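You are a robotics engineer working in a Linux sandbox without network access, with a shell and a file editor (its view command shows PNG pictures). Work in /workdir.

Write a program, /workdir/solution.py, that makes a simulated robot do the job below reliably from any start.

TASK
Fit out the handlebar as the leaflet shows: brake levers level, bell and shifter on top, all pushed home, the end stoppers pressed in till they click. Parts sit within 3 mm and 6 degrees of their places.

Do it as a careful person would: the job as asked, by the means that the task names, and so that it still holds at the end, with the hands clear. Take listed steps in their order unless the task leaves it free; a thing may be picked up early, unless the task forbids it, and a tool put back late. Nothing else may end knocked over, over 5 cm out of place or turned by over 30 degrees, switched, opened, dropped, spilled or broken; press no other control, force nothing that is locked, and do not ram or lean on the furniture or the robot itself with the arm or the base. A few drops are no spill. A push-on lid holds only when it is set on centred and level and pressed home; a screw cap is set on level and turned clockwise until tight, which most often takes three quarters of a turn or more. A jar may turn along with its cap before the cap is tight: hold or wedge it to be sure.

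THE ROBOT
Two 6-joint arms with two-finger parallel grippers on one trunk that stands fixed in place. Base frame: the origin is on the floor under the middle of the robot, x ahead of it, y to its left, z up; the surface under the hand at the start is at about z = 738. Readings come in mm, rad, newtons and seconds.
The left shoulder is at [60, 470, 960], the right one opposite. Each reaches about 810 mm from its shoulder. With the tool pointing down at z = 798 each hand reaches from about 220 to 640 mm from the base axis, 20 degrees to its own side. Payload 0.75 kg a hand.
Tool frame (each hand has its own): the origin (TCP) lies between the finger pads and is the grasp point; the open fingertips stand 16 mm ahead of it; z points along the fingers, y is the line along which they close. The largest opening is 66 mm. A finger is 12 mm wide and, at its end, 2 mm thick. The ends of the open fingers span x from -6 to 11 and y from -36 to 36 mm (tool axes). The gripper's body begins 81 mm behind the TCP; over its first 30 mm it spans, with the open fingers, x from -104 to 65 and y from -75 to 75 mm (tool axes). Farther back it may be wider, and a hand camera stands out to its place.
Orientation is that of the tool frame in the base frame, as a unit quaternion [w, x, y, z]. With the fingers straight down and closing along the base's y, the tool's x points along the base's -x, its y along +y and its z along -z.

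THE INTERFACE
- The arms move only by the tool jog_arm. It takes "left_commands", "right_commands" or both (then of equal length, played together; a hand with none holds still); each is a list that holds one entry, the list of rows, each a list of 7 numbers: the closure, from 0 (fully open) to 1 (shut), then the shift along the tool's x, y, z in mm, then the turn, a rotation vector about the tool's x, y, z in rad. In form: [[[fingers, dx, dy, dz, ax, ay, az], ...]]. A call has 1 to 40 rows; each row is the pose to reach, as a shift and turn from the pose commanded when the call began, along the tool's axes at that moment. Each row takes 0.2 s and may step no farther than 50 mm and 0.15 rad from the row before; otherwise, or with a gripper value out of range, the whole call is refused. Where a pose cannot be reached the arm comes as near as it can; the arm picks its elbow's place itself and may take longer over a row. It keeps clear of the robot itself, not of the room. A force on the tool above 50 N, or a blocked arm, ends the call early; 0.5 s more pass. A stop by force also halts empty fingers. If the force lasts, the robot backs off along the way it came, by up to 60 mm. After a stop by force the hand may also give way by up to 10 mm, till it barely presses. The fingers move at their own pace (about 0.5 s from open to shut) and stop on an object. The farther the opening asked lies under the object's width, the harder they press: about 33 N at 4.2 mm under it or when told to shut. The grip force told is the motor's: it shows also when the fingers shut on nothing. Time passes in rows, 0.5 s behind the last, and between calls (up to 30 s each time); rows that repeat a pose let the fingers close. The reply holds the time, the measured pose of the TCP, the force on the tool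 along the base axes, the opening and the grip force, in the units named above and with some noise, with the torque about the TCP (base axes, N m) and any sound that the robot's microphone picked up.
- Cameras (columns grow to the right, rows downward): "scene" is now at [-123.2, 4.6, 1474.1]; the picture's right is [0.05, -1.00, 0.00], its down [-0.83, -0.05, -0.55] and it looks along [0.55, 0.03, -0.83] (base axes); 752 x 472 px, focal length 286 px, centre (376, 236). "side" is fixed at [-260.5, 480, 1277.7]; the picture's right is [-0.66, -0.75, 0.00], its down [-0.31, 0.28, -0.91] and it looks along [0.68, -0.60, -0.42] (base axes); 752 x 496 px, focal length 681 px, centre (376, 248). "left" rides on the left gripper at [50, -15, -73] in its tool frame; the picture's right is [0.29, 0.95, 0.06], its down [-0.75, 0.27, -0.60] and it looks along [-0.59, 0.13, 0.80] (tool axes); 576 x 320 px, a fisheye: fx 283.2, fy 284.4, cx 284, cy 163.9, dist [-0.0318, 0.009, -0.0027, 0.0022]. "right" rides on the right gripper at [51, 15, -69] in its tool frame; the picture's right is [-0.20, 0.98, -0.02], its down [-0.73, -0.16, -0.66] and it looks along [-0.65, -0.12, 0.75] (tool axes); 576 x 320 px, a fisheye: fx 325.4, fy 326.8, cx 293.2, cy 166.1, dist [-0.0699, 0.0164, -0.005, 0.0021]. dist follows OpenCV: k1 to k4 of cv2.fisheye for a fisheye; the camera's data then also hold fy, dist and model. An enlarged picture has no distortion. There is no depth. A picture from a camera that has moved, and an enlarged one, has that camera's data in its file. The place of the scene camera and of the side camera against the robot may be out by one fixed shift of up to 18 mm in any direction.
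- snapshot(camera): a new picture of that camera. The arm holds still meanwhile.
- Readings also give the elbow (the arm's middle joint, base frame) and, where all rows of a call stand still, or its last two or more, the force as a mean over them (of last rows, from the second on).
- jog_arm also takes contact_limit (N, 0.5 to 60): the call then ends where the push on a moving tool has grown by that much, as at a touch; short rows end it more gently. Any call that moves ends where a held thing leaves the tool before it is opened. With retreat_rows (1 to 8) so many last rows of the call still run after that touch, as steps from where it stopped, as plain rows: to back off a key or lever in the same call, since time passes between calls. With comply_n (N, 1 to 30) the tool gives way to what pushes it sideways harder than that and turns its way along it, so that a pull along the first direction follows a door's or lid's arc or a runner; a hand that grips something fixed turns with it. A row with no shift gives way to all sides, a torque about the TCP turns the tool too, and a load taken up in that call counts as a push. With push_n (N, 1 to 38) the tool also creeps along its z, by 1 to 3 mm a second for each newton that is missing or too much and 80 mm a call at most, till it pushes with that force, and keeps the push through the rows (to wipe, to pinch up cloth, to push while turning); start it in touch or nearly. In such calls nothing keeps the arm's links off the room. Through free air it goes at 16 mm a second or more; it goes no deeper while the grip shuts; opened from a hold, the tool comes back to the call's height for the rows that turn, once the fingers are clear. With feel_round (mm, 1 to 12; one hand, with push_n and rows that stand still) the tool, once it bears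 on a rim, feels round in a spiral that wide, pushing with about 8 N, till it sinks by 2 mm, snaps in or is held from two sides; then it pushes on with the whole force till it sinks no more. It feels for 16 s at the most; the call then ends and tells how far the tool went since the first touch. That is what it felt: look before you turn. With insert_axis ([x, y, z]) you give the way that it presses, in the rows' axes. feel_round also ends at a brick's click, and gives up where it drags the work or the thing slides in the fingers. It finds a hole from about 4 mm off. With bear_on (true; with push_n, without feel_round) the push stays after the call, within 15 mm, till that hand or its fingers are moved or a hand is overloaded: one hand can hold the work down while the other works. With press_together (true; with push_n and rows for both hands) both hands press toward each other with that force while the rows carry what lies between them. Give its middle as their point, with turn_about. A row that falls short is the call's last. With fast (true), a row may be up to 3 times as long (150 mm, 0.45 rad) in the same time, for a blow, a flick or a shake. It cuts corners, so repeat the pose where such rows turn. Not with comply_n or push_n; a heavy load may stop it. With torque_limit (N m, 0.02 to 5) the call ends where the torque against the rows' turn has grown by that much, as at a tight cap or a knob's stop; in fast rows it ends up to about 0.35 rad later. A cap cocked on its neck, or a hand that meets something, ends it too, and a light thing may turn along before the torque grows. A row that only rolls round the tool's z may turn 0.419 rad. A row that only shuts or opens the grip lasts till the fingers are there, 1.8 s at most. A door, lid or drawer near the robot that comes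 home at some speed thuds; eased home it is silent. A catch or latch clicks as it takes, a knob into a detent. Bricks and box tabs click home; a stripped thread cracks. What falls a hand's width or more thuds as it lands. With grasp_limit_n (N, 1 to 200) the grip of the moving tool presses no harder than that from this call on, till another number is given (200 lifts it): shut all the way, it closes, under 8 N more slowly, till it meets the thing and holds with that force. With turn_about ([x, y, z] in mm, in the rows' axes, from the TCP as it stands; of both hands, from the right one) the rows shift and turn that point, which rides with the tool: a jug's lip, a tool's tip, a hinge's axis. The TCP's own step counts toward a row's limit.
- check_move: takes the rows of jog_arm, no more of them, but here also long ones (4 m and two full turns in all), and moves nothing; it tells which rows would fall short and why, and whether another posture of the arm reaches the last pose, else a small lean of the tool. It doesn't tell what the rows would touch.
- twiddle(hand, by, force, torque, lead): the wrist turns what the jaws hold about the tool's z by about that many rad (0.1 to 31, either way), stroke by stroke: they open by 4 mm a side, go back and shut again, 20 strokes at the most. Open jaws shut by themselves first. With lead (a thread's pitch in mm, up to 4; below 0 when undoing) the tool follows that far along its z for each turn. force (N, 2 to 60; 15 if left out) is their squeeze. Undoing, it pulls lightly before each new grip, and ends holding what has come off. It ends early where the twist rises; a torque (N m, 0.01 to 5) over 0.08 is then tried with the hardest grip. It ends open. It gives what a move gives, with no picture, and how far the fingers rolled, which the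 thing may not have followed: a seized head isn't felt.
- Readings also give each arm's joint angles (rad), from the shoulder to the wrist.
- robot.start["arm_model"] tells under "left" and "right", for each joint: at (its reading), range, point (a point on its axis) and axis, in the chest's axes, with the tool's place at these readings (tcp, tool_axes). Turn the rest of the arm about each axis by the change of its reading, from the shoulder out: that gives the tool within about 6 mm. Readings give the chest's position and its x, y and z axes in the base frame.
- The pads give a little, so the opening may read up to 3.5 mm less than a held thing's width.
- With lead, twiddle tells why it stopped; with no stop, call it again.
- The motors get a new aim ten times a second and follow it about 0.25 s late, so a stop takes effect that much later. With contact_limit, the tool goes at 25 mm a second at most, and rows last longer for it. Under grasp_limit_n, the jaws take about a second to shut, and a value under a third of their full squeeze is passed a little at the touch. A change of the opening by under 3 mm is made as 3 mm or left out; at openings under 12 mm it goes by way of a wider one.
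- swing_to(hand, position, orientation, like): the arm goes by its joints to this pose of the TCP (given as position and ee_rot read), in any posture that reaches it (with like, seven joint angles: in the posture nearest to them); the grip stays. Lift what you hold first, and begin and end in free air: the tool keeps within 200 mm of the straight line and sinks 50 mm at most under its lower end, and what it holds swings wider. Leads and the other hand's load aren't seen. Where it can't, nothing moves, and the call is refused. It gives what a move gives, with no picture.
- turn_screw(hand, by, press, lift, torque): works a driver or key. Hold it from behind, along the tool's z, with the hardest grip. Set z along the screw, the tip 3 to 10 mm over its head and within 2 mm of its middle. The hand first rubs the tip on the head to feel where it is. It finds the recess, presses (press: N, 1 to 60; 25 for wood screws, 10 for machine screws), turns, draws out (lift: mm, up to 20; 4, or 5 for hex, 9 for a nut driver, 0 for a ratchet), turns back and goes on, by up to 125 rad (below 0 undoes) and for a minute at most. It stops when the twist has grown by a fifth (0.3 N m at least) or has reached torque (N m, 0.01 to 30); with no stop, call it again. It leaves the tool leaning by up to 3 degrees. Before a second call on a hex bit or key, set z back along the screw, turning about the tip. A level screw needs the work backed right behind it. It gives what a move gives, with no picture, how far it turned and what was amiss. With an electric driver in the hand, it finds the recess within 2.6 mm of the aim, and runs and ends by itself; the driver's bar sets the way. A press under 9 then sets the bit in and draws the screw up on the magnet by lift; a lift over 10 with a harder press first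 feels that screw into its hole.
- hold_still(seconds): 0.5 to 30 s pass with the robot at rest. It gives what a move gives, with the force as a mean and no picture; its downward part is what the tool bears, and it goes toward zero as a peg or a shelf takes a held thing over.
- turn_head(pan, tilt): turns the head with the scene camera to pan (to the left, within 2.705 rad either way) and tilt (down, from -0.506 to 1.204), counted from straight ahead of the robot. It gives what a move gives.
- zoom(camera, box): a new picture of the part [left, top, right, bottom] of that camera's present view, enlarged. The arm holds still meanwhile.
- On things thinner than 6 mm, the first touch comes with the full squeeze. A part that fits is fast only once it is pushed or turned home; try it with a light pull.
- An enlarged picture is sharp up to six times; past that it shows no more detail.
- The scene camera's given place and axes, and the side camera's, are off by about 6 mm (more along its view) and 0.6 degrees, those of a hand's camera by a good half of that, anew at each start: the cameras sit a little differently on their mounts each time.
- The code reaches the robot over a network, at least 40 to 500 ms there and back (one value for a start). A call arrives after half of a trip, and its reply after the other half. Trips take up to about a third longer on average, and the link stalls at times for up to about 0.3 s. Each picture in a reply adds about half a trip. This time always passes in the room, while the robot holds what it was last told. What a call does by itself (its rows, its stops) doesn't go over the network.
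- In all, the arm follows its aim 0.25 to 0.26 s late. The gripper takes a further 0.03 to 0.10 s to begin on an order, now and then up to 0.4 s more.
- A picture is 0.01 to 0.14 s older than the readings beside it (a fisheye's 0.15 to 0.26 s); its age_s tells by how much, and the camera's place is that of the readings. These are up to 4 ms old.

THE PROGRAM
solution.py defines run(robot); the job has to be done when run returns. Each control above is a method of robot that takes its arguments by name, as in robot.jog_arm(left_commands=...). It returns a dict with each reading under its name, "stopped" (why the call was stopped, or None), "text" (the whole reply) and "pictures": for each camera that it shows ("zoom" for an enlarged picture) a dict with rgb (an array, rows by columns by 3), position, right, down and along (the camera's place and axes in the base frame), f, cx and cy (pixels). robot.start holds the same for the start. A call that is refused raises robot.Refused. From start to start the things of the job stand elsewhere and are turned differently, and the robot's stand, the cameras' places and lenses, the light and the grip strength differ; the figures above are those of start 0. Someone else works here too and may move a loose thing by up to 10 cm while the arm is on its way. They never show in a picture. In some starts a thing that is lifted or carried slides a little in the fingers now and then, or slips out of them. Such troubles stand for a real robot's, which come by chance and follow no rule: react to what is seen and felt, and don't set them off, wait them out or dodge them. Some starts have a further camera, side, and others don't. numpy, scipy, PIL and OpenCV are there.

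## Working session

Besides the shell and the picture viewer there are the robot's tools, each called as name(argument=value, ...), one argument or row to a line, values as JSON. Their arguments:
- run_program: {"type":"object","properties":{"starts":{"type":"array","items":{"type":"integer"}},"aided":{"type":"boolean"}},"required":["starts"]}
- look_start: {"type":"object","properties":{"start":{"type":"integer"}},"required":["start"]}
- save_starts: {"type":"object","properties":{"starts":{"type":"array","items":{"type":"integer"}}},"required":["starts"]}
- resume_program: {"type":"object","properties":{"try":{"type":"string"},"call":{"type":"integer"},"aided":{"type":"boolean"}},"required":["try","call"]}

Start 0 reads:
clock: 0.0
left_position: [261.2, 128.1, 1093.1]
left_ee_rot: [-0.003, 0.0, 1.0, 0.004]
left_wrist_force: [0.6, -0.6, -0.4]
left_wrist_torque: [-0.02, -0.02, -0.03]
left_grip_width: 66.0
left_grasp_force: 0.0
left_joint angles: [1.038, 0.145, 0.0, 1.278, 0.0, 1.731, 1.038]
left_elbow: [111.9, 382.1, 1247.9]
right_position: [316.0, -161.0, 1042.2]
right_ee_rot: [-0.004, -0.001, 1.0, -0.005]
right_wrist_force: [0.2, 0.4, 0.1]
right_wrist_torque: [-0.01, 0.04, -0.06]
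right_grip_width: 66.0
right_grasp_force: 0.1
right_joint angles: [0.88, 0.15, 0.0, 1.44, 0.0, 1.566, 0.878]
right_elbow: [125.8, -389.9, 1248.0]
chest position: [0.2, 0.2, 960.0]
chest axes: [[1.0, 0.0, 0.0], [0.0, 1.0, 0.0], [0.0, 0.0, 1.0]]
head pan, tilt: [0.054, 0.983]
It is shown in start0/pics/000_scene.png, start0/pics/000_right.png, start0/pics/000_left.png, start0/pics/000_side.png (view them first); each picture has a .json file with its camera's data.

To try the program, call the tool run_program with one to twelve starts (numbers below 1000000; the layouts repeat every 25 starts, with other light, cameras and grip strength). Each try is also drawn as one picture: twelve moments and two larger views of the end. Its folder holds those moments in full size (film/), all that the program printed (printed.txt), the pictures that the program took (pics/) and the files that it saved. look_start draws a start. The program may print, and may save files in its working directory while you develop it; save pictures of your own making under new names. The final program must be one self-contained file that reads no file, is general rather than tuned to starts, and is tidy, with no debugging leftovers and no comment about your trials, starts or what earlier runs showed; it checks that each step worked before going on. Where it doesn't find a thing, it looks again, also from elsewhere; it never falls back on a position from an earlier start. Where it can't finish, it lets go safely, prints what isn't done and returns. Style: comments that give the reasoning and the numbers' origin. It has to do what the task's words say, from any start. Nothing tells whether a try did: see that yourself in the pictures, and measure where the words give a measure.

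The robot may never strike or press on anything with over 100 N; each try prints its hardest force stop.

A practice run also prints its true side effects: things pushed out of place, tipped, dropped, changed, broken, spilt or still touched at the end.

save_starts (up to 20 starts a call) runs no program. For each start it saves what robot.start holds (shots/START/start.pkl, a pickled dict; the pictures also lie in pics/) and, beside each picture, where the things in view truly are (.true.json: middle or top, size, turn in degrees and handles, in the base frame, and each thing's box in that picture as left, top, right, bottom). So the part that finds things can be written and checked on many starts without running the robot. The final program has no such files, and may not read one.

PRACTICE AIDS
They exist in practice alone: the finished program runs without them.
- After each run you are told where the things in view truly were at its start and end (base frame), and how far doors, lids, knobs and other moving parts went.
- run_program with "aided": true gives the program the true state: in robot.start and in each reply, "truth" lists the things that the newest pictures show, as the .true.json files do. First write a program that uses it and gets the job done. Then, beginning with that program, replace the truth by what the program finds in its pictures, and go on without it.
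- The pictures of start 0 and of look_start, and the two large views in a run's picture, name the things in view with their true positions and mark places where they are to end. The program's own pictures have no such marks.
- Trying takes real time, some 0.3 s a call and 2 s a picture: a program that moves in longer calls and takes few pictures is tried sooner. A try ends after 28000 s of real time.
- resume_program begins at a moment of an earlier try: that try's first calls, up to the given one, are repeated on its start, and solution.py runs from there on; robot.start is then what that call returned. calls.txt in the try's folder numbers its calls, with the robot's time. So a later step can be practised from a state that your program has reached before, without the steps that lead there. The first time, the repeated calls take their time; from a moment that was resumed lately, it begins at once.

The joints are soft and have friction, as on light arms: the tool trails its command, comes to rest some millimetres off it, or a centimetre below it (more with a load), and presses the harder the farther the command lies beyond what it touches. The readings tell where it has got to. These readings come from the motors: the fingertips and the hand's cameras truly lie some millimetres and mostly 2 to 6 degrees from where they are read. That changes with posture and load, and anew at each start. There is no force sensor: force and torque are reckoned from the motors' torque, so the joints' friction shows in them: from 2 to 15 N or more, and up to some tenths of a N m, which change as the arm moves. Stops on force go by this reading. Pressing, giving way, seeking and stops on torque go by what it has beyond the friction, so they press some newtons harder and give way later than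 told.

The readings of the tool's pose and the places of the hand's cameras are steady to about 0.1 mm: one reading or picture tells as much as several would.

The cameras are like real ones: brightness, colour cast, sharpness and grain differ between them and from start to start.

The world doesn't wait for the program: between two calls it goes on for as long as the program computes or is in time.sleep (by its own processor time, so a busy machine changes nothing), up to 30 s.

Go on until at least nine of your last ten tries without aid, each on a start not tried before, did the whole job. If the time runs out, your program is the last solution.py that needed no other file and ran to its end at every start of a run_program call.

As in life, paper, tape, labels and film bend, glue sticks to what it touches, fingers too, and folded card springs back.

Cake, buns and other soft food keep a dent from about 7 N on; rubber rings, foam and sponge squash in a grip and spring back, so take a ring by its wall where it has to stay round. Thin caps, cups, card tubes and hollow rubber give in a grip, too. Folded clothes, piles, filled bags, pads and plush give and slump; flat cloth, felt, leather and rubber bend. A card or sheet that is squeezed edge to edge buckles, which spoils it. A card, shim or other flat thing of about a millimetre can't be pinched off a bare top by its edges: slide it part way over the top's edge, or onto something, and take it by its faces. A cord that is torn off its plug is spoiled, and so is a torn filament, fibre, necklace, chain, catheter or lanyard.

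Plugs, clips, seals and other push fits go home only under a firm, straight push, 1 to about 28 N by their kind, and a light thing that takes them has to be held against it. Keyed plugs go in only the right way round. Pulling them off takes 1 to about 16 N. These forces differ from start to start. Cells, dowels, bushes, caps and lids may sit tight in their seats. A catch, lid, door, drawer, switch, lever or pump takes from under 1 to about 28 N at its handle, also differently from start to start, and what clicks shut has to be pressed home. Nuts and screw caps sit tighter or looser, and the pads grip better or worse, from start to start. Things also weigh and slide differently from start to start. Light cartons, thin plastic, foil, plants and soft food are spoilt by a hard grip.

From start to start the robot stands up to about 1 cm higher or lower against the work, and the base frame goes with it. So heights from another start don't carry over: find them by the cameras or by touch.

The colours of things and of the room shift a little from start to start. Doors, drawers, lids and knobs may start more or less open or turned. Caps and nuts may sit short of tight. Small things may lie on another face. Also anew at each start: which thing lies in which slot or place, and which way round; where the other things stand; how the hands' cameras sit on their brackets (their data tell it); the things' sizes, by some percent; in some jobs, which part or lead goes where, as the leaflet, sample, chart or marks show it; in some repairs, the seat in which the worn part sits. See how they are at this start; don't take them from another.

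```bash
cd /workdir; ls -laR . | head -50; for f in start0/pics/*.json; do echo $f; cat $f; echo; done; nproc; free -g; python3 -V; pip list 2>/dev/null
```

```text
.:
total 16
drwxr-xr-x  4 agent agent 4096 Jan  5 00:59 .
drwxr-xr-x 22 root  root  4096 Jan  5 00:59 ..
drwxr-xr-x  2 agent agent 4096 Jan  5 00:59 pics
drwxr-xr-x  3 agent agent 4096 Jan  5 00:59 start0

./pics:
total 8
drwxr-xr-x 2 agent agent 4096 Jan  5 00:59 .
drwxr-xr-x 4 agent agent 4096 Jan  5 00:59 ..

./start0:
total 12
drwxr-xr-x 3 agent agent 4096 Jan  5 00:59 .
drwxr-xr-x 4 agent agent 4096 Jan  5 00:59 ..
drwxr-xr-x 2 agent agent 4096 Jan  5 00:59 pics

./start0/pics:
total 1672
drwxr-xr-x 2 agent agent   4096 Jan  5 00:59 .
drwxr-xr-x 3 agent agent   4096 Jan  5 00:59 ..
-rw-r--r-- 1 agent agent    269 Jan  1  1970 000_left.json
-rw-r--r-- 1 agent agent 255829 Jan  1  1970 000_left.png
-rw-r--r-- 1 agent agent    273 Jan  1  1970 000_right.json
-rw-r--r-- 1 agent agent 312334 Jan  1  1970 000_right.png
-rw-r--r-- 1 agent agent    194 Jan  1  1970 000_scene.json
-rw-r--r-- 1 agent agent 493703 Jan  1  1970 000_scene.png
-rw-r--r-- 1 agent agent    198 Jan  1  1970 000_side.json
-rw-r--r-- 1 agent agent 616237 Jan  1  1970 000_side.png
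start0/pics/000_left.json
{"position": [213.0, 112.0, 1166.9], "right": [-0.2901, 0.9555, -0.054], "down": [0.7554, 0.2632, 0.6], "along": [0.5875, 0.1333, -0.7981], "f": 283.2, "cx": 284.0, "cy": 163.9, "fy": 284.4, "dist": [-0.0318, 0.009, -0.0027, 0.0022], "model": "fisheye", "age_s": 0.187}
start0/pics/000_right.json
{"position": [266.5, -144.8, 1112.2], "right": [0.2034, 0.9791, 0.0044], "down": [0.735, -0.1556, 0.6599], "along": [0.6468, -0.1309, -0.7513], "f": 325.4, "cx": 293.2, "cy": 166.1, "fy": 326.8, "dist": [-0.0699, 0.0164, -0.005, 0.0021], "model": "fisheye", "age_s": 0.259}
start0/pics/000_scene.json
{"position": [-123.2, 4.6, 1474.1], "right": [0.0547, -0.9985, 0.0], "down": [-0.831, -0.0455, -0.5544], "along": [0.5536, 0.0303, -0.8322], "f": 285.6, "cx": 376.0, "cy": 236.0, "age_s": 0.089}
start0/pics/000_side.json
{"position": [-260.5, 480.0, 1277.7], "right": [-0.6638, -0.7479, 0.0], "down": [-0.3126, 0.2774, -0.9085], "along": [0.6795, -0.6031, -0.4179], "f": 681.4, "cx": 376.0, "cy": 248.0, "age_s": 0.102}
2
               total        used        free      shared  buff/cache   available
Mem:               3           0           3           0           0           3
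Swap:              0           0           0
Python 3.13.15
```

View /workdir/start0/pics/000_scene.png

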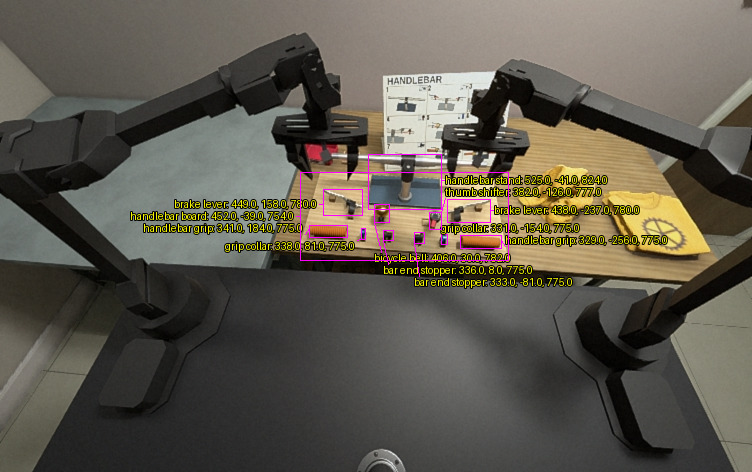

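View /workdir/start0/pics/000_right.png

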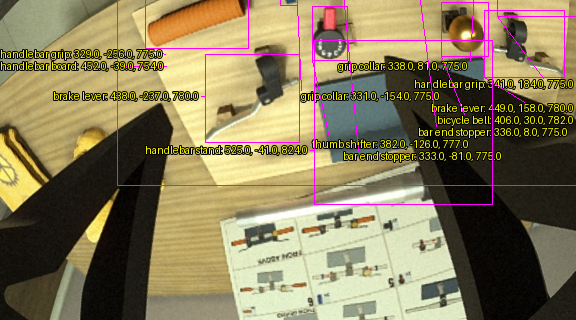

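View /workdir/start0/pics/000_left.png

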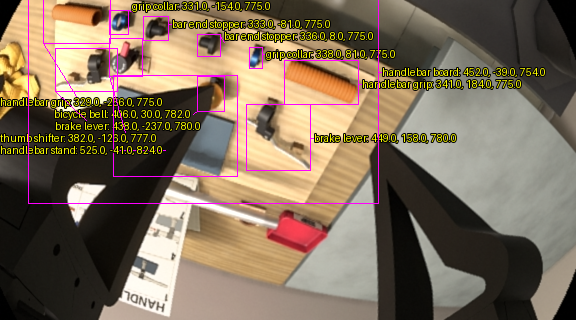

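View /workdir/start0/pics/000_side.png

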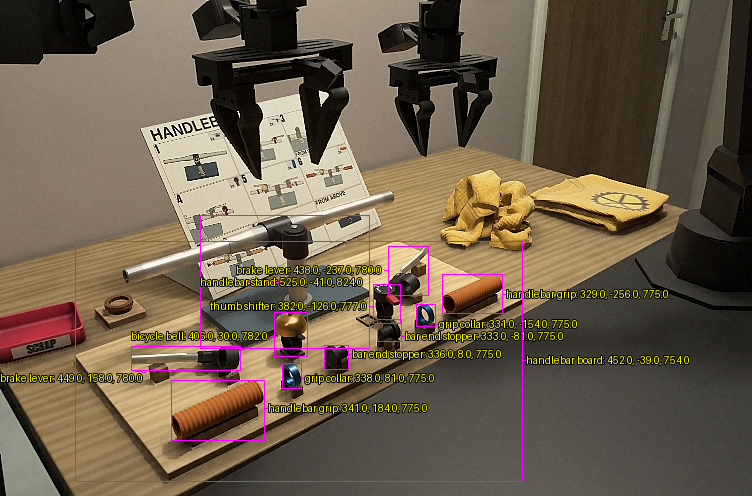

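save_starts(
  starts=[0,1,2,3,4,5,6,7,8,9,10,11,12,13,14,15,16,17,18,19],
)

```text
shots/0: start.pkl, pics/000_scene.true.json, pics/000_right.true.json, pics/000_left.true.json, pics/000_side.true.json
shots/1: start.pkl, pics/000_scene.true.json, pics/000_right.true.json, pics/000_left.true.json, pics/000_side.true.json
shots/2: start.pkl, pics/000_scene.true.json, pics/000_right.true.json, pics/000_left.true.json, pics/000_side.true.json
shots/3: start.pkl, pics/000_scene.true.json, pics/000_right.true.json, pics/000_left.true.json, pics/000_side.true.json
shots/4: start.pkl, pics/000_scene.true.json, pics/000_right.true.json, pics/000_left.true.json, pics/000_side.true.json
shots/5: start.pkl, pics/000_scene.true.json, pics/000_right.true.json, pics/000_left.true.json, pics/000_side.true.json
shots/6: start.pkl, pics/000_scene.true.json, pics/000_right.true.json, pics/000_left.true.json, pics/000_side.true.json
shots/7: start.pkl, pics/000_scene.true.json, pics/000_right.true.json, pics/000_left.true.json, pics/000_side.true.json
shots/8: start.pkl, pics/000_scene.true.json, pics/000_right.true.json, pics/000_left.true.json, pics/000_side.true.json
shots/9: start.pkl, pics/000_scene.true.json, pics/000_right.true.json, pics/000_left.true.json, pics/000_side.true.json
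shots/10: start.pkl, pics/000_scene.true.json, pics/000_right.true.json, pics/000_left.true.json, pics/000_side.true.json
shots/11: start.pkl, pics/000_scene.true.json, pics/000_right.true.json, pics/000_left.true.json, pics/000_side.true.json
shots/12: start.pkl, pics/000_scene.true.json, pics/000_right.true.json, pics/000_left.true.json, pics/000_side.true.json
shots/13: start.pkl, pics/000_scene.true.json, pics/000_right.true.json, pics/000_left.true.json, pics/000_side.true.json
shots/14: start.pkl, pics/000_scene.true.json, pics/000_right.true.json, pics/000_left.true.json, pics/000_side.true.json
shots/15: start.pkl, pics/000_scene.true.json, pics/000_right.true.json, pics/000_left.true.json, pics/000_side.true.json
shots/16: start.pkl, pics/000_scene.true.json, pics/000_right.true.json, pics/000_left.true.json, pics/000_side.true.json
shots/17: start.pkl, pics/000_scene.true.json, pics/000_right.true.json, pics/000_left.true.json, pics/000_side.true.json
shots/18: start.pkl, pics/000_scene.true.json, pics/000_right.true.json, pics/000_left.true.json, pics/000_side.true.json
shots/19: start.pkl, pics/000_scene.true.json, pics/000_right.true.json, pics/000_left.true.json, pics/000_side.true.json
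```

```bash
cd /workdir; python3 -c "
import numpy, scipy, cv2, PIL; print(numpy.__version__, scipy.__version__, cv2.__version__, PIL.__version__)
import pkgutil; print([m.name for m in pkgutil.iter_modules() if 'site-packages' in str(m.module_finder)])"; which gcc g++ cc clang
```

```text
2.3.5 1.16.1 4.12.0 12.3.0
['OpenGL', 'PIL', 'absl', 'etils', 'fsspec', 'glfw', 'importlib_resources', 'mujoco', 'numpy', 'scipy', 'typing_extensions', 'zipp']which: no gcc in (/usr/local/sbin:/usr/local/bin:/usr/sbin:/usr/bin:/sbin:/bin)
which: no g++ in (/usr/local/sbin:/usr/local/bin:/usr/sbin:/usr/bin:/sbin:/bin)
which: no cc in (/usr/local/sbin:/usr/local/bin:/usr/sbin:/usr/bin:/sbin:/bin)
which: no clang in (/usr/local/sbin:/usr/local/bin:/usr/sbin:/usr/bin:/sbin:/bin)
```

save_starts(
  starts=[20,21,22,23,24],
)

```text
shots/20: start.pkl, pics/000_scene.true.json, pics/000_right.true.json, pics/000_left.true.json, pics/000_side.true.json
shots/21: start.pkl, pics/000_scene.true.json, pics/000_right.true.json, pics/000_left.true.json, pics/000_side.true.json
shots/22: start.pkl, pics/000_scene.true.json, pics/000_right.true.json, pics/000_left.true.json, pics/000_side.true.json
shots/23: start.pkl, pics/000_scene.true.json, pics/000_right.true.json, pics/000_left.true.json, pics/000_side.true.json
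shots/24: start.pkl, pics/000_scene.true.json, pics/000_right.true.json, pics/000_left.true.json, pics/000_side.true.json
```

```bash
cd /workdir; ls shots/0 shots/0/pics; python3 -c "
import json,pickle,pprint
pprint.pprint(json.load(open('shots/0/pics/000_scene.true.json')),width=200)
s=pickle.load(open('shots/0/start.pkl','rb'))
for k,v in s.items():
    if k!='pictures': print(k,v)
print({k:{a:(b if a!='rgb' else b.shape) for a,b in v.items()} for k,v in s['pictures'].items()})
"
```

```text
shots/0:
pics
start.pkl

shots/0/pics:
000_left.json
000_left.png
000_left.true.json
000_right.json
000_right.png
000_right.true.json
000_scene.json
000_scene.png
000_scene.true.json
000_side.json
000_side.png
000_side.true.json
{'things': [{'box': [361, 228, 365, 239], 'centre': [338.0, 81.0, 775.0], 'foot_top_z': [760.0, 790.0], 'name': 'grip collar', 'size': [30.0, 30.0, 10.0], 'tilt': 90, 'yaw': -2.0},
            {'box': [309, 225, 347, 237], 'centre': [341.0, 184.0, 775.0], 'foot_top_z': [760.0, 790.0], 'name': 'handlebar grip', 'size': [31.0, 31.0, 106.0], 'tilt': 90, 'yaw': 178.0},
            {'box': [441, 234, 447, 244], 'centre': [331.0, -154.0, 775.0], 'foot_top_z': [760.0, 790.0], 'name': 'grip collar', 'size': [30.0, 30.0, 10.0], 'tilt': 90, 'yaw': -2.0},
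            {'box': [460, 235, 501, 248], 'centre': [329.0, -256.0, 775.0], 'foot_top_z': [760.0, 790.0], 'name': 'handlebar grip', 'size': [31.0, 31.0, 106.0], 'tilt': 90, 'yaw': 178.0},
            {'box': [323, 189, 362, 215], 'centre': [449.0, 158.0, 780.0], 'foot_top_z': [730.0, 830.0], 'name': 'brake lever', 'size': [86.0, 30.0, 132.0], 'tilt': 72, 'yaw': 3.0},
            {'box': [374, 204, 389, 222], 'centre': [406.0, 30.0, 782.0], 'foot_top_z': [750.0, 814.0], 'name': 'bicycle bell', 'size': [52.0, 64.0, 44.0], 'tilt': 90, 'yaw': -2.0},
            {'box': [383, 230, 393, 240], 'centre': [336.0, 8.0, 775.0], 'foot_top_z': [760.0, 790.0], 'name': 'bar end stopper', 'size': [30.0, 30.0, 26.0], 'tilt': 90, 'yaw': -2.0},
            {'box': [447, 199, 490, 222], 'centre': [438.0, -237.0, 780.0], 'foot_top_z': [730.0, 830.0], 'name': 'brake lever', 'size': [86.0, 30.0, 132.0], 'tilt': 72, 'yaw': -6.0},
            {'box': [429, 212, 441, 229], 'centre': [382.0, -126.0, 777.0], 'foot_top_z': [750.0, 804.0], 'name': 'thumb shifter', 'size': [56.0, 54.0, 33.0], 'tilt': 90, 'yaw': -14.0},
            {'box': [414, 232, 424, 243], 'centre': [333.0, -81.0, 775.0], 'foot_top_z': [760.0, 790.0], 'name': 'bar end stopper', 'size': [30.0, 30.0, 26.0], 'tilt': 90, 'yaw': -1.0},
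            {'box': [368, 154, 441, 209], 'centre': [525.0, -41.0, 824.0], 'foot_top_z': [750.0, 899.0], 'name': 'handlebar stand', 'size': [235.0, 127.0, 149.0], 'tilt': 0, 'yaw': -92.0},
            {'box': [300, 172, 508, 260], 'centre': [452.0, -39.0, 754.0], 'foot_top_z': [738.0, 769.0], 'name': 'handlebar board', 'size': [607.0, 303.0, 31.0], 'tilt': 0, 'yaw': -92.0}],
 'time_s': 0.0}
stopped None
text clock: 0.0
left_position: [261.2, 128.1, 1093.1]
left_ee_rot: [-0.003, 0.0, 1.0, 0.004]
left_wrist_force: [0.6, -0.6, -0.4]
left_wrist_torque: [-0.02, -0.02, -0.03]
left_grip_width: 66.0
left_grasp_force: 0.0
left_joint angles: [1.038, 0.145, 0.0, 1.278, 0.0, 1.731, 1.038]
left_elbow: [111.9, 382.1, 1247.9]
right_position: [316.0, -161.0, 1042.2]
right_ee_rot: [-0.004, -0.001, 1.0, -0.005]
right_wrist_force: [0.2, 0.4, 0.1]
right_wrist_torque: [-0.01, 0.04, -0.06]
right_grip_width: 66.0
right_grasp_force: 0.1
right_joint angles: [0.88, 0.15, 0.0, 1.44, 0.0, 1.566, 0.878]
right_elbow: [125.8, -389.9, 1248.0]
chest position: [0.2, 0.2, 960.0]
chest axes: [[1.0, 0.0, 0.0], [0.0, 1.0, 0.0], [0.0, 0.0, 1.0]]
head pan, tilt: [0.054, 0.983]
clock 0.0
left_position [261.2, 128.1, 1093.1]
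left_ee_rot [-0.003, 0.0, 1.0, 0.004]
left_wrist_force [0.6, -0.6, -0.4]
left_wrist_torque [-0.02, -0.02, -0.03]
left_grip_width 66.0
left_grasp_force 0.0
left_joint angles [1.038, 0.145, 0.0, 1.278, 0.0, 1.731, 1.038]
left_elbow [111.9, 382.1, 1247.9]
right_position [316.0, -161.0, 1042.2]
right_ee_rot [-0.004, -0.001, 1.0, -0.005]
right_wrist_force [0.2, 0.4, 0.1]
right_wrist_torque [-0.01, 0.04, -0.06]
right_grip_width 66.0
right_grasp_force 0.1
right_joint angles [0.88, 0.15, 0.0, 1.44, 0.0, 1.566, 0.878]
right_elbow [125.8, -389.9, 1248.0]
chest position [0.2, 0.2, 960.0]
chest axes [[1.0, 0.0, 0.0], [0.0, 1.0, 0.0], [0.0, 0.0, 1.0]]
head pan, tilt [0.054, 0.983]
arm_model {'left': {'at': [1.03882, 0.14504, 0.00017, 1.27671, 0.0007, 1.73102, 1.03865], 'range': [[-3.05433, 3.05433], [-1.81514, 1.22173], [0.0, 0.0], [0.03491, 3.10669], [-3.05433, 3.05433], [-1.8326, 2.19911], [-3.05433, 3.05433]], 'point': [[60.0, 470.0, -48.1], [60.0, 470.0, 0.0], [60.0, 470.0, 0.0], [111.9, 381.8, 288.2], [212.2, 211.4, 317.9], [262.4, 126.2, 332.8], [261.7, 127.2, 228.0]], 'axis': [[0.0, 0.0, -1.0], [0.8618, 0.5073, 0.0], [0.0, 0.0, 0.0], [0.8618, 0.5073, 0.0], [-0.5017, 0.8522, -0.1484], [0.8618, 0.5072, -0.0007], [0.0063, -0.0094, 0.9999]], 'slides': [False, False, False, False, False, False, False], 'tcp': [261.2, 128.1, 133.0], 'tool_axes': [[-1.0, -0.0006, 0.0055], [-0.0006, 1.0, 0.0094], [-0.0055, 0.0094, -0.9999]]}, 'right': {'at': [0.8793, 0.1501, 0.00017, 1.43955, -0.00035, 1.56591, 0.87738], 'range': [[-3.05433, 3.05433], [-1.81514, 1.22173], [0.0, 0.0], [0.03491, 3.10669], [-3.05433, 3.05433], [-1.8326, 2.19911], [-3.05433, 3.05433]], 'point': [[60.0, -470.0, -48.0], [60.0, -470.0, 0.0], [60.0, -470.0, 0.0], [126.2, -390.1, 287.7], [253.7, -236.0, 283.9], [317.4, -159.0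, 282.0], [316.5, -160.2, 177.3]], 'axis': [[0.0, 0.0, 1.0], [-0.7703, 0.6377, 0.0], [0.0, 0.0, 0.0], [-0.7703, 0.6377, 0.0], [0.6375, 0.7702, -0.0189], [-0.7703, 0.6377, -0.0003], [-0.0087, -0.0111, -0.9999]], 'slides': [False, False, False, False, False, False, False], 'tcp': [315.8, -161.2, 82.3], 'tool_axes': [[-1.0, -0.0011, 0.0079], [-0.0011, 0.9999, -0.0111], [-0.0079, -0.0111, -0.9999]]}}
{'scene': {'position': array([-123.2,    4.6, 1474.1]), 'right': array([ 0.0547, -0.9985,  0.    ]), 'down': array([-0.831 , -0.0455, -0.5544]), 'along': array([ 0.5536,  0.0303, -0.8322]), 'f': 285.6, 'cx': 376.0, 'cy': 236.0, 'age_s': 0.089, 'rgb': (472, 752, 3)}, 'right': {'position': array([ 266.5, -144.8, 1112.2]), 'right': array([0.2034, 0.9791, 0.0044]), 'down': array([ 0.735 , -0.1556,  0.6599]), 'along': array([ 0.6468, -0.1309, -0.7513]), 'f': 325.4, 'cx': 293.2, 'cy': 166.1, 'fy': 326.8, 'dist': array([-0.0699,  0.0164, -0.005 ,  0.0021]), 'model': 'fisheye', 'age_s': 0.259, 'rgb': (320, 576, 3)}, 'left': {'position': array([ 213. ,  112. , 1166.9]), 'right': array([-0.2901,  0.9555, -0.054 ]), 'down': array([0.7554, 0.2632, 0.6   ]), 'along': array([ 0.5875,  0.1333, -0.7981]), 'f': 283.2, 'cx': 284.0, 'cy': 163.9, 'fy': 284.4, 'dist': array([-0.0318,  0.009 , -0.0027,  0.0022]), 'model': 'fisheye', 'age_s': 0.187, 'rgb': (320, 576, 3)}, 'side': {'position': array([-260.5,  480. , 1277.7]), 'right': array([-0.6638, -0.7479,  0.    ]), 'down': array([-0.3126,  0.2774, -0.9085]), 'along': array([ 0.6795, -0.6031, -0.4179]), 'f': 681.4, 'cx': 376.0, 'cy': 248.0, 'age_s': 0.102, 'rgb': (496, 752, 3)}}
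```

```bash
cd /workdir; mkdir -p v; python3 -c "
import json,pickle,numpy as np
from PIL import Image
for i in range(25):
    s=pickle.load(open(f'shots/{i}/start.pkl','rb'))
    t=json.load(open(f'shots/{i}/pics/000_scene.true.json'))['things']
    print(i,list(s['pictures']),s['left_position'],s['right_position'],s['head pan, tilt'],[ (k,v['f'],v['rgb'].shape[:2]) for k,v in s['pictures'].items()], s['pictures']['scene']['position'], s['pictures']['side']['position'])
    print('    ',' '.join(f\"{x['name'].split()[-1]}{[int(a) for a in x['centre']]}/{x['yaw']:.0f}\" for x in t))
    print('    ',' '.join(f\"{x['name'].split()[-1]}{[int(a) for a in x['size']]}\" for x in t[2:]))
for k in range(3):
    ims=[Image.open(f'shots/{i}/pics/000_side.png') for i in range(k*6,k*6+6)]
    W=Image.new('RGB',(752*2,496*3))
    for j,im in enumerate(ims): W.paste(im,(752*(j%2),496*(j//2)))
    W.save(f'v/side{k}.png')
"
```

```text
0 ['scene', 'right', 'left', 'side'] [261.2, 128.1, 1093.1] [316.0, -161.0, 1042.2] [0.054, 0.983] [('scene', 285.6, (472, 752)), ('right', 325.4, (320, 576)), ('left', 283.2, (320, 576)), ('side', 681.4, (496, 752))] [-123.2    4.6 1474.1] [-260.5  480.  1277.7]
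     collar[338, 81, 775]/-2 grip[341, 184, 775]/178 collar[331, -154, 775]/-2 grip[329, -256, 775]/178 lever[449, 158, 780]/3 bell[406, 30, 782]/-2 stopper[336, 8, 775]/-2 lever[438, -237, 780]/-6 shifter[382, -126, 777]/-14 stopper[333, -81, 775]/-1 stand[525, -41, 824]/-92 board[452, -39, 754]/-92
     collar[30, 30, 10] grip[31, 31, 106] lever[86, 30, 132] bell[52, 64, 44] stopper[30, 30, 26] lever[86, 30, 132] shifter[56, 54, 33] stopper[30, 30, 26] stand[235, 127, 149] board[607, 303, 31]
1 ['scene', 'right', 'left', 'side'] [282.1, 215.1, 1127.5] [286.8, -46.7, 1049.3] [-0.127, 0.782] [('scene', 388.7, (472, 752)), ('right', 342.3, (320, 576)), ('left', 306.5, (320, 576)), ('side', 681.4, (496, 752))] [-109.4  -12.4 1492.5] [-367.3  394.8 1265. ]
     collar[292, 135, 784]/6 grip[282, 236, 784]/-174 collar[315, -96, 784]/6 grip[325, -198, 784]/-174 lever[391, 225, 789]/10 bell[367, 115, 791]/1 stopper[299, 63, 784]/6 lever[430, -165, 789]/1 shifter[370, -20, 786]/11 stopper[308, -24, 784]/6 stand[491, 38, 833]/-84 board[419, 31, 763]/-84
     collar[30, 30, 10] grip[30, 30, 105] lever[85, 30, 131] bell[52, 63, 44] stopper[30, 30, 26] lever[85, 30, 131] shifter[55, 53, 33] stopper[30, 30, 26] stand[233, 126, 147] board[601, 300, 31]
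2 ['scene', 'right', 'left', 'side'] [361.8, 331.9, 1111.5] [289.8, -9.1, 1040.4] [0.127, 0.78] [('scene', 291.7, (472, 752)), ('right', 284.6, (320, 576)), ('left', 288.8, (320, 576)), ('side', 681.4, (496, 752))] [-109.3   12.6 1492.7] [  64.2  877.8 1231.6]
     collar[263, 211, 780]/14 grip[238, 306, 780]/-166 collar[318, -7, 780]/14 grip[342, -102, 780]/-166 lever[345, 305, 782]/16 bell[338, 182, 786]/14 stopper[280, 143, 780]/14 lever[438, -55, 784]/10 shifter[364, 53, 781]/14 stopper[301, 61, 780]/14 stand[467, 147, 827]/-76 board[399, 130, 759]/-76 bearing[576, 386, 768]/104
     collar[29, 29, 9] grip[29, 29, 101] lever[82, 29, 126] bell[50, 61, 42] stopper[29, 29, 25] lever[82, 29, 126] shifter[53, 51, 32] stopper[29, 29, 25] stand[225, 122, 142] board[580, 290, 30] bearing[38, 38, 7]
3 ['scene', 'right', 'left', 'side'] [334.6, 251.5, 1104.0] [281.5, -72.0, 1077.7] [-0.031, 0.925] [('scene', 316.4, (472, 752)), ('right', 291.7, (320, 576)), ('left', 291.9, (320, 576)), ('side', 633.4, (496, 752))] [-118.6   -2.8 1479.1] [  38.7  798.3 1227.6]
     collar[349, 177, 779]/177 grip[354, 280, 779]/177 collar[338, -59, 779]/-3 grip[333, -162, 779]/177 lever[456, 242, 781]/1 bell[416, 125, 785]/-3 stopper[346, 104, 779]/-3 lever[443, -145, 783]/-7 shifter[397, -39, 780]/-4 stopper[341, 14, 779]/-3 stand[535, 50, 828]/-93 board[462, 53, 757]/-93
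     collar[31, 31, 10] grip[31, 31, 106] lever[86, 31, 133] bell[53, 64, 44] stopper[31, 31, 27] lever[86, 31, 133] shifter[56, 54, 33] stopper[31, 31, 27] stand[236, 128, 150] board[610, 305, 31]
4 ['scene', 'right', 'left', 'side'] [342.4, 337.8, 1108.8] [288.8, -23.5, 1035.6] [0.387, 1.077] [('scene', 356.6, (472, 752)), ('right', 309.4, (320, 576)), ('left', 292.2, (320, 576)), ('side', 681.4, (496, 752))] [-136.7   28.7 1466.6] [ 112.8 -714.8 1177.4]
     collar[292, 236, 772]/5 grip[284, 335, 772]/-175 collar[311, 8, 772]/5 grip[319, -91, 772]/-175 lever[391, 322, 777]/9 bell[361, 219, 779]/17 stopper[298, 165, 772]/5 lever[424, -61, 777]/2 shifter[363, 37, 774]/3 stopper[305, 79, 772]/5 stand[487, 137, 820]/-85 board[415, 131, 752]/-85
     collar[30, 30, 10] grip[30, 30, 103] lever[83, 30, 128] bell[51, 62, 43] stopper[30, 30, 26] lever[83, 30, 128] shifter[54, 52, 32] stopper[30, 30, 26] stand[228, 124, 145] board[590, 295, 30]
5 ['scene', 'right', 'left', 'side'] [330.3, 128.7, 1043.6] [263.7, -120.4, 1083.6] [-0.333, 0.803] [('scene', 339.6, (472, 752)), ('right', 285.0, (320, 576)), ('left', 291.3, (320, 576)), ('side', 681.4, (496, 752))] [-115.3  -31.8 1490.4] [ 119.7 -839.6 1107. ]
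     collar[322, 70, 781]/1 grip[320, 168, 781]/-179 collar[327, -154, 781]/1 grip[330, -252, 781]/-179 lever[425, 149, 786]/6 bell[389, 25, 788]/1 stopper[324, 1, 781]/1 lever[433, -228, 786]/-3 shifter[392, -126, 783]/1 stopper[326, -84, 781]/1 stand[507, -38, 828]/-89 board[437, -39, 761]/-89 bearing[667, 171, 770]/91
     collar[29, 29, 9] grip[29, 29, 101] lever[82, 29, 126] bell[50, 61, 42] stopper[29, 29, 25] lever[82, 29, 126] shifter[53, 51, 32] stopper[29, 29, 25] stand[224, 121, 142] board[579, 290, 30] bearing[43, 43, 7]
6 ['scene', 'right', 'left', 'side'] [355.7, 303.4, 1115.2] [287.8, -37.0, 1040.5] [0.333, 0.925] [('scene', 370.7, (472, 752)), ('right', 304.3, (320, 576)), ('left', 323.9, (320, 576)), ('side', 670.4, (496, 752))] [-123.3   29.  1479.2] [ 168.1 -784.4 1178.7]
     collar[266, 168, 773]/9 grip[250, 270, 773]/-171 collar[303, -66, 773]/9 grip[319, -169, 773]/-171 lever[360, 253, 776]/5 bell[341, 108, 779]/8 stopper[277, 95, 773]/9 lever[424, -129, 777]/5 shifter[357, -8, 775]/9 stopper[291, 6, 773]/9 stand[475, 81, 822]/-81 board[402, 69, 751]/-81 bearing[602, 308, 759]/99
     collar[31, 31, 10] grip[31, 31, 107] lever[86, 31, 133] bell[53, 64, 44] stopper[31, 31, 27] lever[86, 31, 133] shifter[56, 54, 34] stopper[31, 31, 27] stand[237, 128, 150] board[613, 306, 31] bearing[40, 40, 7]
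7 ['scene', 'right', 'left', 'side'] [285.5, 48.5, 1041.5] [373.7, -298.0, 1068.3] [-0.157, 1.052] [('scene', 285.4, (472, 752)), ('right', 317.8, (320, 576)), ('left', 297.4, (320, 576)), ('side', 611.4, (496, 752))] [-129.9  -12.2 1468.5] [ 113.   671.5 1259. ]Traceback (most recent call last):
  File "<string>", line 8, in <module>
    print('    ',' '.join(f"{x['name'].split()[-1]}{[int(a) for a in x['centre']]}/{x['yaw']:.0f}" for x in t))
                 ~~~~~~~~^^^^^^^^^^^^^^^^^^^^^^^^^^^^^^^^^^^^^^^^^^^^^^^^^^^^^^^^^^^^^^^^^^^^^^^^^^^^^^^^^^^^^
  File "<string>", line 8, in <genexpr>
    print('    ',' '.join(f"{x['name'].split()[-1]}{[int(a) for a in x['centre']]}/{x['yaw']:.0f}" for x in t))
                                                                                    ~^^^^^^^
KeyError: 'yaw'
```

View /workdir/v/side0.png

```text
The path /workdir/v/side0.png does not exist. Please provide a valid path.
```

```bash
cd /workdir; cat > /tmp/a.py <<'E'
import json,pickle,numpy as np
from PIL import Image
for i in range(25):
    t=json.load(open(f'shots/{i}/pics/000_scene.true.json'))['things']
    b=[x for x in t if x['name']=='handlebar board'][0]
    s=b['size'][0]/600
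    a=np.radians(b['yaw']+90); R=np.array([[np.cos(a),np.sin(a),0],[-np.sin(a),np.cos(a),0],[0,0,1]])
    print(i,b['centre'],b['yaw']+90,round(s,3),' '.join(f"{x['name'].split()[-1][:3]}{[int(round(a)) for a in R@(np.array(x['centre'])-b['centre'])/s][:2]}/{(x.get('yaw',0)-b['yaw']-90+180)%360-180:.0f}".replace(' ','') for x in t if x is not b))
for k in range(3):
    ims=[Image.open(f'shots/{i}/pics/000_side.png') for i in range(k*6,k*6+6)]
    W=Image.new('RGB',(752*2,496*3))
    for j,im in enumerate(ims): W.paste(im,(752*(j%2),496*(j//2)))
    W.save(f'v/side{k}.png')
E
python3 /tmp/a.py
```

```text
0 [452.0, -39.0, 754.0] -2.0 1.012 col[-117,115]/0 gri[-117,216]/-180 col[-116,-118]/0 gri[-114,-219]/-180 lev[-10,195]/5 bel[-48,67]/0 sto[-116,42]/0 lev[-7,-196]/-4 shi[-66,-88]/-12 sto[-116,-46]/1 sta[72,1]/-90
1 [419.0, 31.0, 763.0] 6.0 1.002 col[-115,117]/0 gri[-115,218]/-180 col[-117,-115]/0 gri[-117,-218]/-180 lev[-8,196]/4 bel[-43,89]/-5 sto[-116,44]/0 lev[-10,-196]/-5 shi[-54,-46]/5 sto[-116,-43]/0 sta[72,-1]/-90
2 [399.0, 130.0, 759.0] 14.0 0.967 col[-116,115]/0 gri[-118,217]/-180 col[-116,-117]/0 gri[-115,-219]/-180 lev[-10,189]/2 bel[-48,67]/0 sto[-116,43]/0 lev[-7,-195]/-4 shi[-54,-69]/0 sto[-116,-45]/0 sta[73,0]/-90 bea[242,213]/90
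3 [462.0, 53.0, 757.0] -3.0 1.017 col[-117,116]/-180 gri[-118,217]/-180 col[-116,-116]/0 gri[-116,-218]/-180 lev[-16,185]/4 bel[-49,68]/0 sto[-117,44]/0 lev[-8,-195]/-4 shi[-59,-94]/-1 sto[-117,-45]/0 sta[72,1]/-90
4 [415.0, 131.0, 752.0] 5.0 0.983 col[-115,117]/0 gri[-115,218]/-180 col[-116,-115]/0 gri[-117,-216]/-180 lev[-7,196]/4 bel[-47,94]/12 sto[-116,45]/0 lev[-8,-195]/-3 shi[-61,-91]/-2 sto[-116,-43]/0 sta[73,0]/-90
5 [437.0, -39.0, 761.0] 1.0 0.965 col[-117,115]/0 gri[-117,217]/-180 col[-116,-117]/0 gri[-115,-219]/-180 lev[-9,195]/5 bel[-49,67]/0 sto[-116,43]/0 lev[-8,-196]/-4 shi[-48,-89]/0 sto[-116,-45]/0 sta[73,0]/-90 bea[242,213]/90
6 [402.0, 69.0, 751.0] 9.0 1.022 col[-116,117]/0 gri[-116,218]/-180 col[-116,-115]/0 gri[-117,-217]/-180 lev[-12,184]/-4 bel[-53,47]/-1 sto[-117,44]/0 lev[-9,-195]/-4 shi[-55,-68]/0 sto[-117,-44]/0 sta[72,0]/-90 bea[230,200]/90
7 [409.0, -92.0, 755.0] 0.0 0.998 col[-116,116]/0 gri[-116,217]/-180 col[-115,-116]/0 gri[-115,-218]/-180 lev[3,190]/6 bel[-47,67]/0 sto[-116,44]/0 lev[-8,-195]/-4 shi[-54,-68]/0 sto[-116,-44]/0 sta[73,0]/-90 jer[99,-505]/0
8 [437.0, -2.0, 748.0] -6.0 0.985 col[-116,115]/0 gri[-117,217]/-180 col[-115,-117]/0 gri[-115,-218]/-180 lev[-9,195]/4 bel[-48,67]/0 sto[-116,43]/0 lev[-7,-196]/-4 shi[-54,-68]/0 sto[-116,-45]/0 sta[73,-1]/-90
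9 [453.0, 21.0, 762.0] 4.0 1.02 col[-116,116]/0 gri[-116,217]/-180 col[-116,-116]/0 gri[-116,-218]/-180 lev[-8,195]/4 bel[-47,67]/0 sto[-116,43]/0 lev[-9,-195]/-4 shi[-55,-68]/0 sto[-116,-44]/0 sta[73,0]/-90
10 [427.0, -24.0, 754.0] 13.0 1.007 col[-117,116]/0 gri[-118,217]/-180 col[-115,-116]/0 gri[-115,-218]/-180 lev[-10,196]/5 bel[-49,67]/0 sto[-116,43]/0 lev[-7,-195]/-4 shi[-46,-93]/-1 sto[-116,-45]/0 sta[73,1]/-90 bea[231,207]/90 tra[233,323]/-48
11 [413.0, 20.0, 756.0] -11.0 0.958 col[-117,115]/4 gri[-117,218]/-180 col[-116,-116]/0 gri[-115,-218]/-180 lev[-14,182]/0 bel[-48,68]/0 sto[-117,43]/0 lev[-8,-196]/-4 shi[-55,-68]/0 sto[-116,-45]/0 sta[72,0]/-90 lea[367,-98]/-85
12 [384.0, 70.0, 751.0] 8.0 1.012 col[-116,116]/0 gri[-117,217]/-180 col[-116,-116]/0 gri[-117,-218]/-180 lev[-9,195]/4 bel[-52,91]/-15 sto[-117,43]/0 lev[-9,-195]/-4 shi[-55,-68]/0 sto[-116,-45]/0 sta[72,0]/-90
13 [413.0, 81.0, 760.0] 0.0 0.968 col[-117,116]/0 gri[-117,218]/-180 col[-117,-117]/0 gri[-117,-218]/-180 lev[-9,195]/4 bel[-59,42]/11 sto[-117,44]/0 lev[-8,-195]/-4 shi[-48,-95]/10 sto[-117,-44]/0 sta[72,0]/-90
14 [469.0, 21.0, 746.0] 1.0 0.965 col[-117,116]/0 gri[-118,218]/-180 col[-116,-116]/0 gri[-115,-219]/-180 lev[-10,196]/5 bel[-48,44]/-12 sto[-116,43]/0 lev[-8,-195]/-4 shi[-59,-44]/-5 sto[-116,-45]/1 sta[73,1]/-90
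15 [441.0, 44.0, 756.0] -8.0 1.022 col[-116,116]/0 gri[-117,218]/-180 col[-117,-116]/0 gri[-117,-218]/-180 lev[-9,195]/4 bel[-50,89]/-5 sto[-117,44]/0 lev[-9,-196]/-4 shi[-56,-68]/0 sto[-116,-44]/0 sta[72,-1]/-90
16 [439.0, 14.0, 749.0] -4.0 0.975 col[-115,116]/0 gri[-115,218]/-180 col[-116,-116]/0 gri[-116,-218]/-180 lev[-6,195]/4 bel[-47,68]/0 sto[-115,44]/0 lev[-9,-196]/-5 shi[-55,-68]/0 sto[-116,-44]/0 sta[73,-1]/-90
17 [424.0, 65.0, 759.0] 8.0 0.957 col[-117,117]/0 gri[-116,218]/-180 col[-117,-117]/0 gri[-116,-218]/-180 lev[-8,195]/4 bel[-47,68]/0 sto[-116,44]/0 lev[-8,-195]/-4 shi[-55,-68]/0 sto[-116,-44]/0 sta[73,0]/-90 bea[245,215]/90
18 [472.0, 129.0, 757.0] 12.0 0.982 col[-117,115]/0 gri[-117,218]/-180 col[-115,-116]/0 gri[-115,-218]/-180 lev[-9,196]/5 bel[-48,68]/0 sto[-116,43]/0 lev[-7,-195]/-4 shi[-44,-90]/-13 sto[-116,-44]/0 sta[73,0]/-90
19 [441.0, 19.0, 748.0] -6.0 0.955 col[-115,116]/0 gri[-116,218]/-180 col[-115,-115]/0 gri[-115,-217]/-180 lev[-8,196]/4 bel[-47,68]/0 sto[-116,45]/0 lev[-8,-195]/-4 shi[-44,-47]/6 sto[-115,-44]/0 sta[73,0]/-90
20 [424.0, -20.0, 748.0] 1.0 1.022 col[-116,116]/0 gri[-117,217]/-180 col[-116,-116]/0 gri[-115,-218]/-180 lev[-8,195]/4 bel[-48,67]/0 sto[-116,43]/0 lev[-7,-196]/-4 shi[-54,-68]/0 sto[-116,-44]/0 sta[72,0]/-90 bea[230,202]/90
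21 [443.0, 2.0, 763.0] -7.0 0.972 col[-117,115]/0 gri[-118,217]/-180 col[-115,-117]/0 gri[-114,-218]/-180 lev[-9,195]/5 bel[-48,67]/0 sto[-116,43]/0 lev[-6,-196]/-4 shi[-42,-88]/-11 sto[-116,-45]/0 sta[73,1]/-90 bea[240,212]/90
22 [444.0, 48.0, 747.0] -1.0 0.977 col[-117,116]/0 gri[-116,217]/-180 col[-116,-117]/0 gri[-116,-218]/-180 lev[-9,195]/4 bel[-48,68]/0 sto[-116,43]/1 lev[-8,-196]/-4 shi[-54,-69]/0 sto[-116,-44]/0 sta[73,0]/-90
23 [426.0, 129.0, 747.0] 9.0 1.013 col[-115,117]/0 gri[-114,218]/-180 col[-117,-115]/0 gri[-118,-217]/-180 lev[-7,195]/4 bel[-47,68]/0 sto[-116,44]/0 lev[-10,-195]/-4 shi[-56,-67]/0 sto[-117,-43]/0 sta[72,0]/-90
24 [452.0, -66.0, 763.0] -1.0 0.973 col[-115,116]/-177 gri[-116,218]/-180 col[-116,-116]/0 gri[-116,-218]/-180 lev[-8,195]/4 bel[-47,68]/0 sto[-116,44]/0 lev[-8,-195]/-4 shi[-54,-68]/0 sto[-115,-44]/0 sta[73,0]/-90
```

View /workdir/v/side0.png

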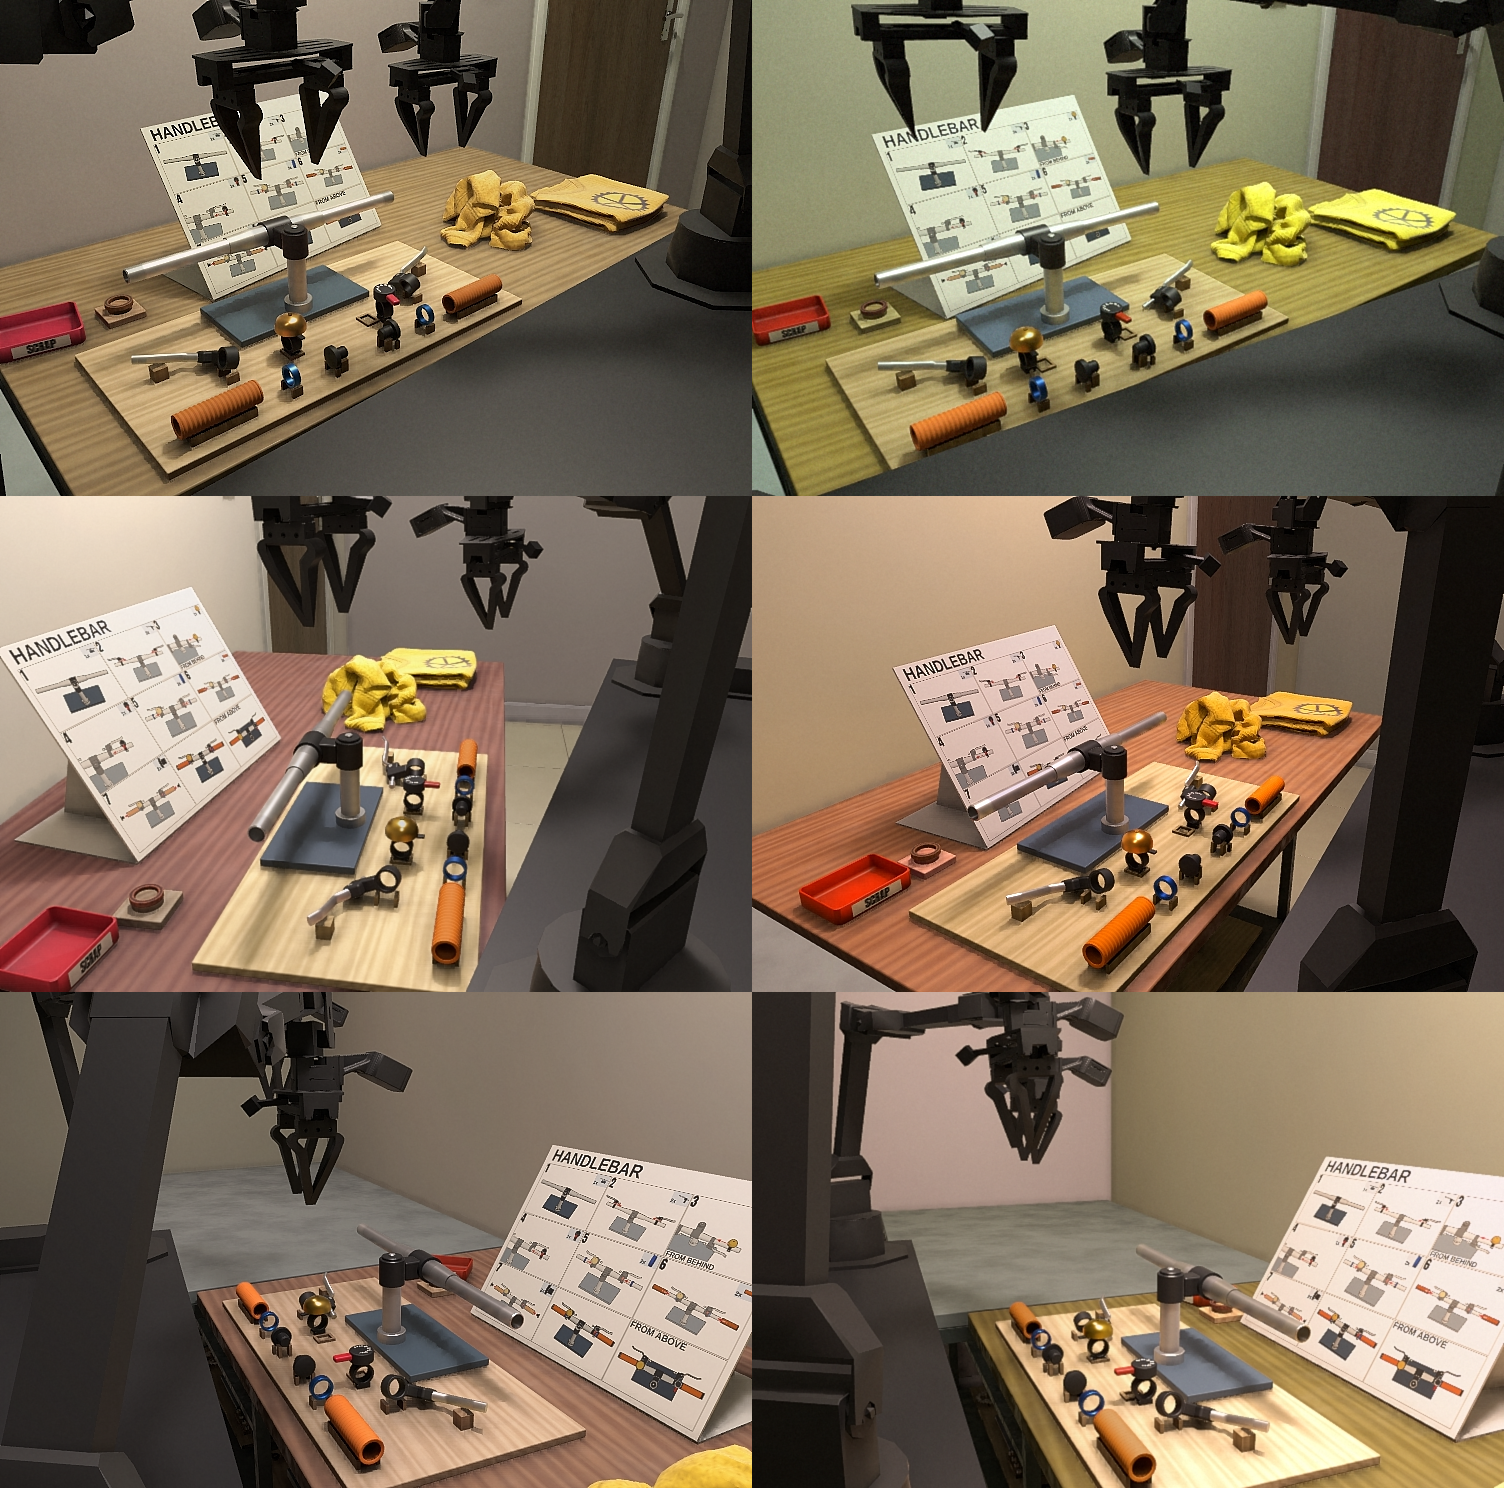

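```bash
cd /workdir; cat > solution.py <<'E'
import numpy as np, pickle, os
def proj(c,p):
    d=np.array(p,float)-c['position']; z=d@c['along']
    return np.array([c['cx']+c['f']*(d@c['right'])/z, c['cy']+c['f']*(d@c['down'])/z])
def run(robot):
    s=robot.start
    print(s['truth'])
    c=s['pictures']['side']
    def z(cam,u,v,w):
        h=w*0.66
        r=robot.zoom(camera=cam,box=[int(u-w/2),int(v-h/2),int(u+w/2),int(v+h/2)])
        print({k:(v if k!='rgb' else v.shape) for k,v in r['pictures']['zoom'].items()}, r['clock'] if 'clock' in r else list(r))
        return r
    z('side',610,280,280)
    z('side',620,210,200)
    z('side',690,260,120)
    z('side',570,270,160)
    z('side',660,370,180)
    z('side',330,330,130)
    z('side',410,400,180)
    r=z('side',440,290,200)
    print(r['text'])
    r=robot.jog_arm(left_commands=[[[0,0,20,0,0,0,0]]])
    print(r['text'], list(r), list(r['pictures']))
E
```

```text
(no output)
```

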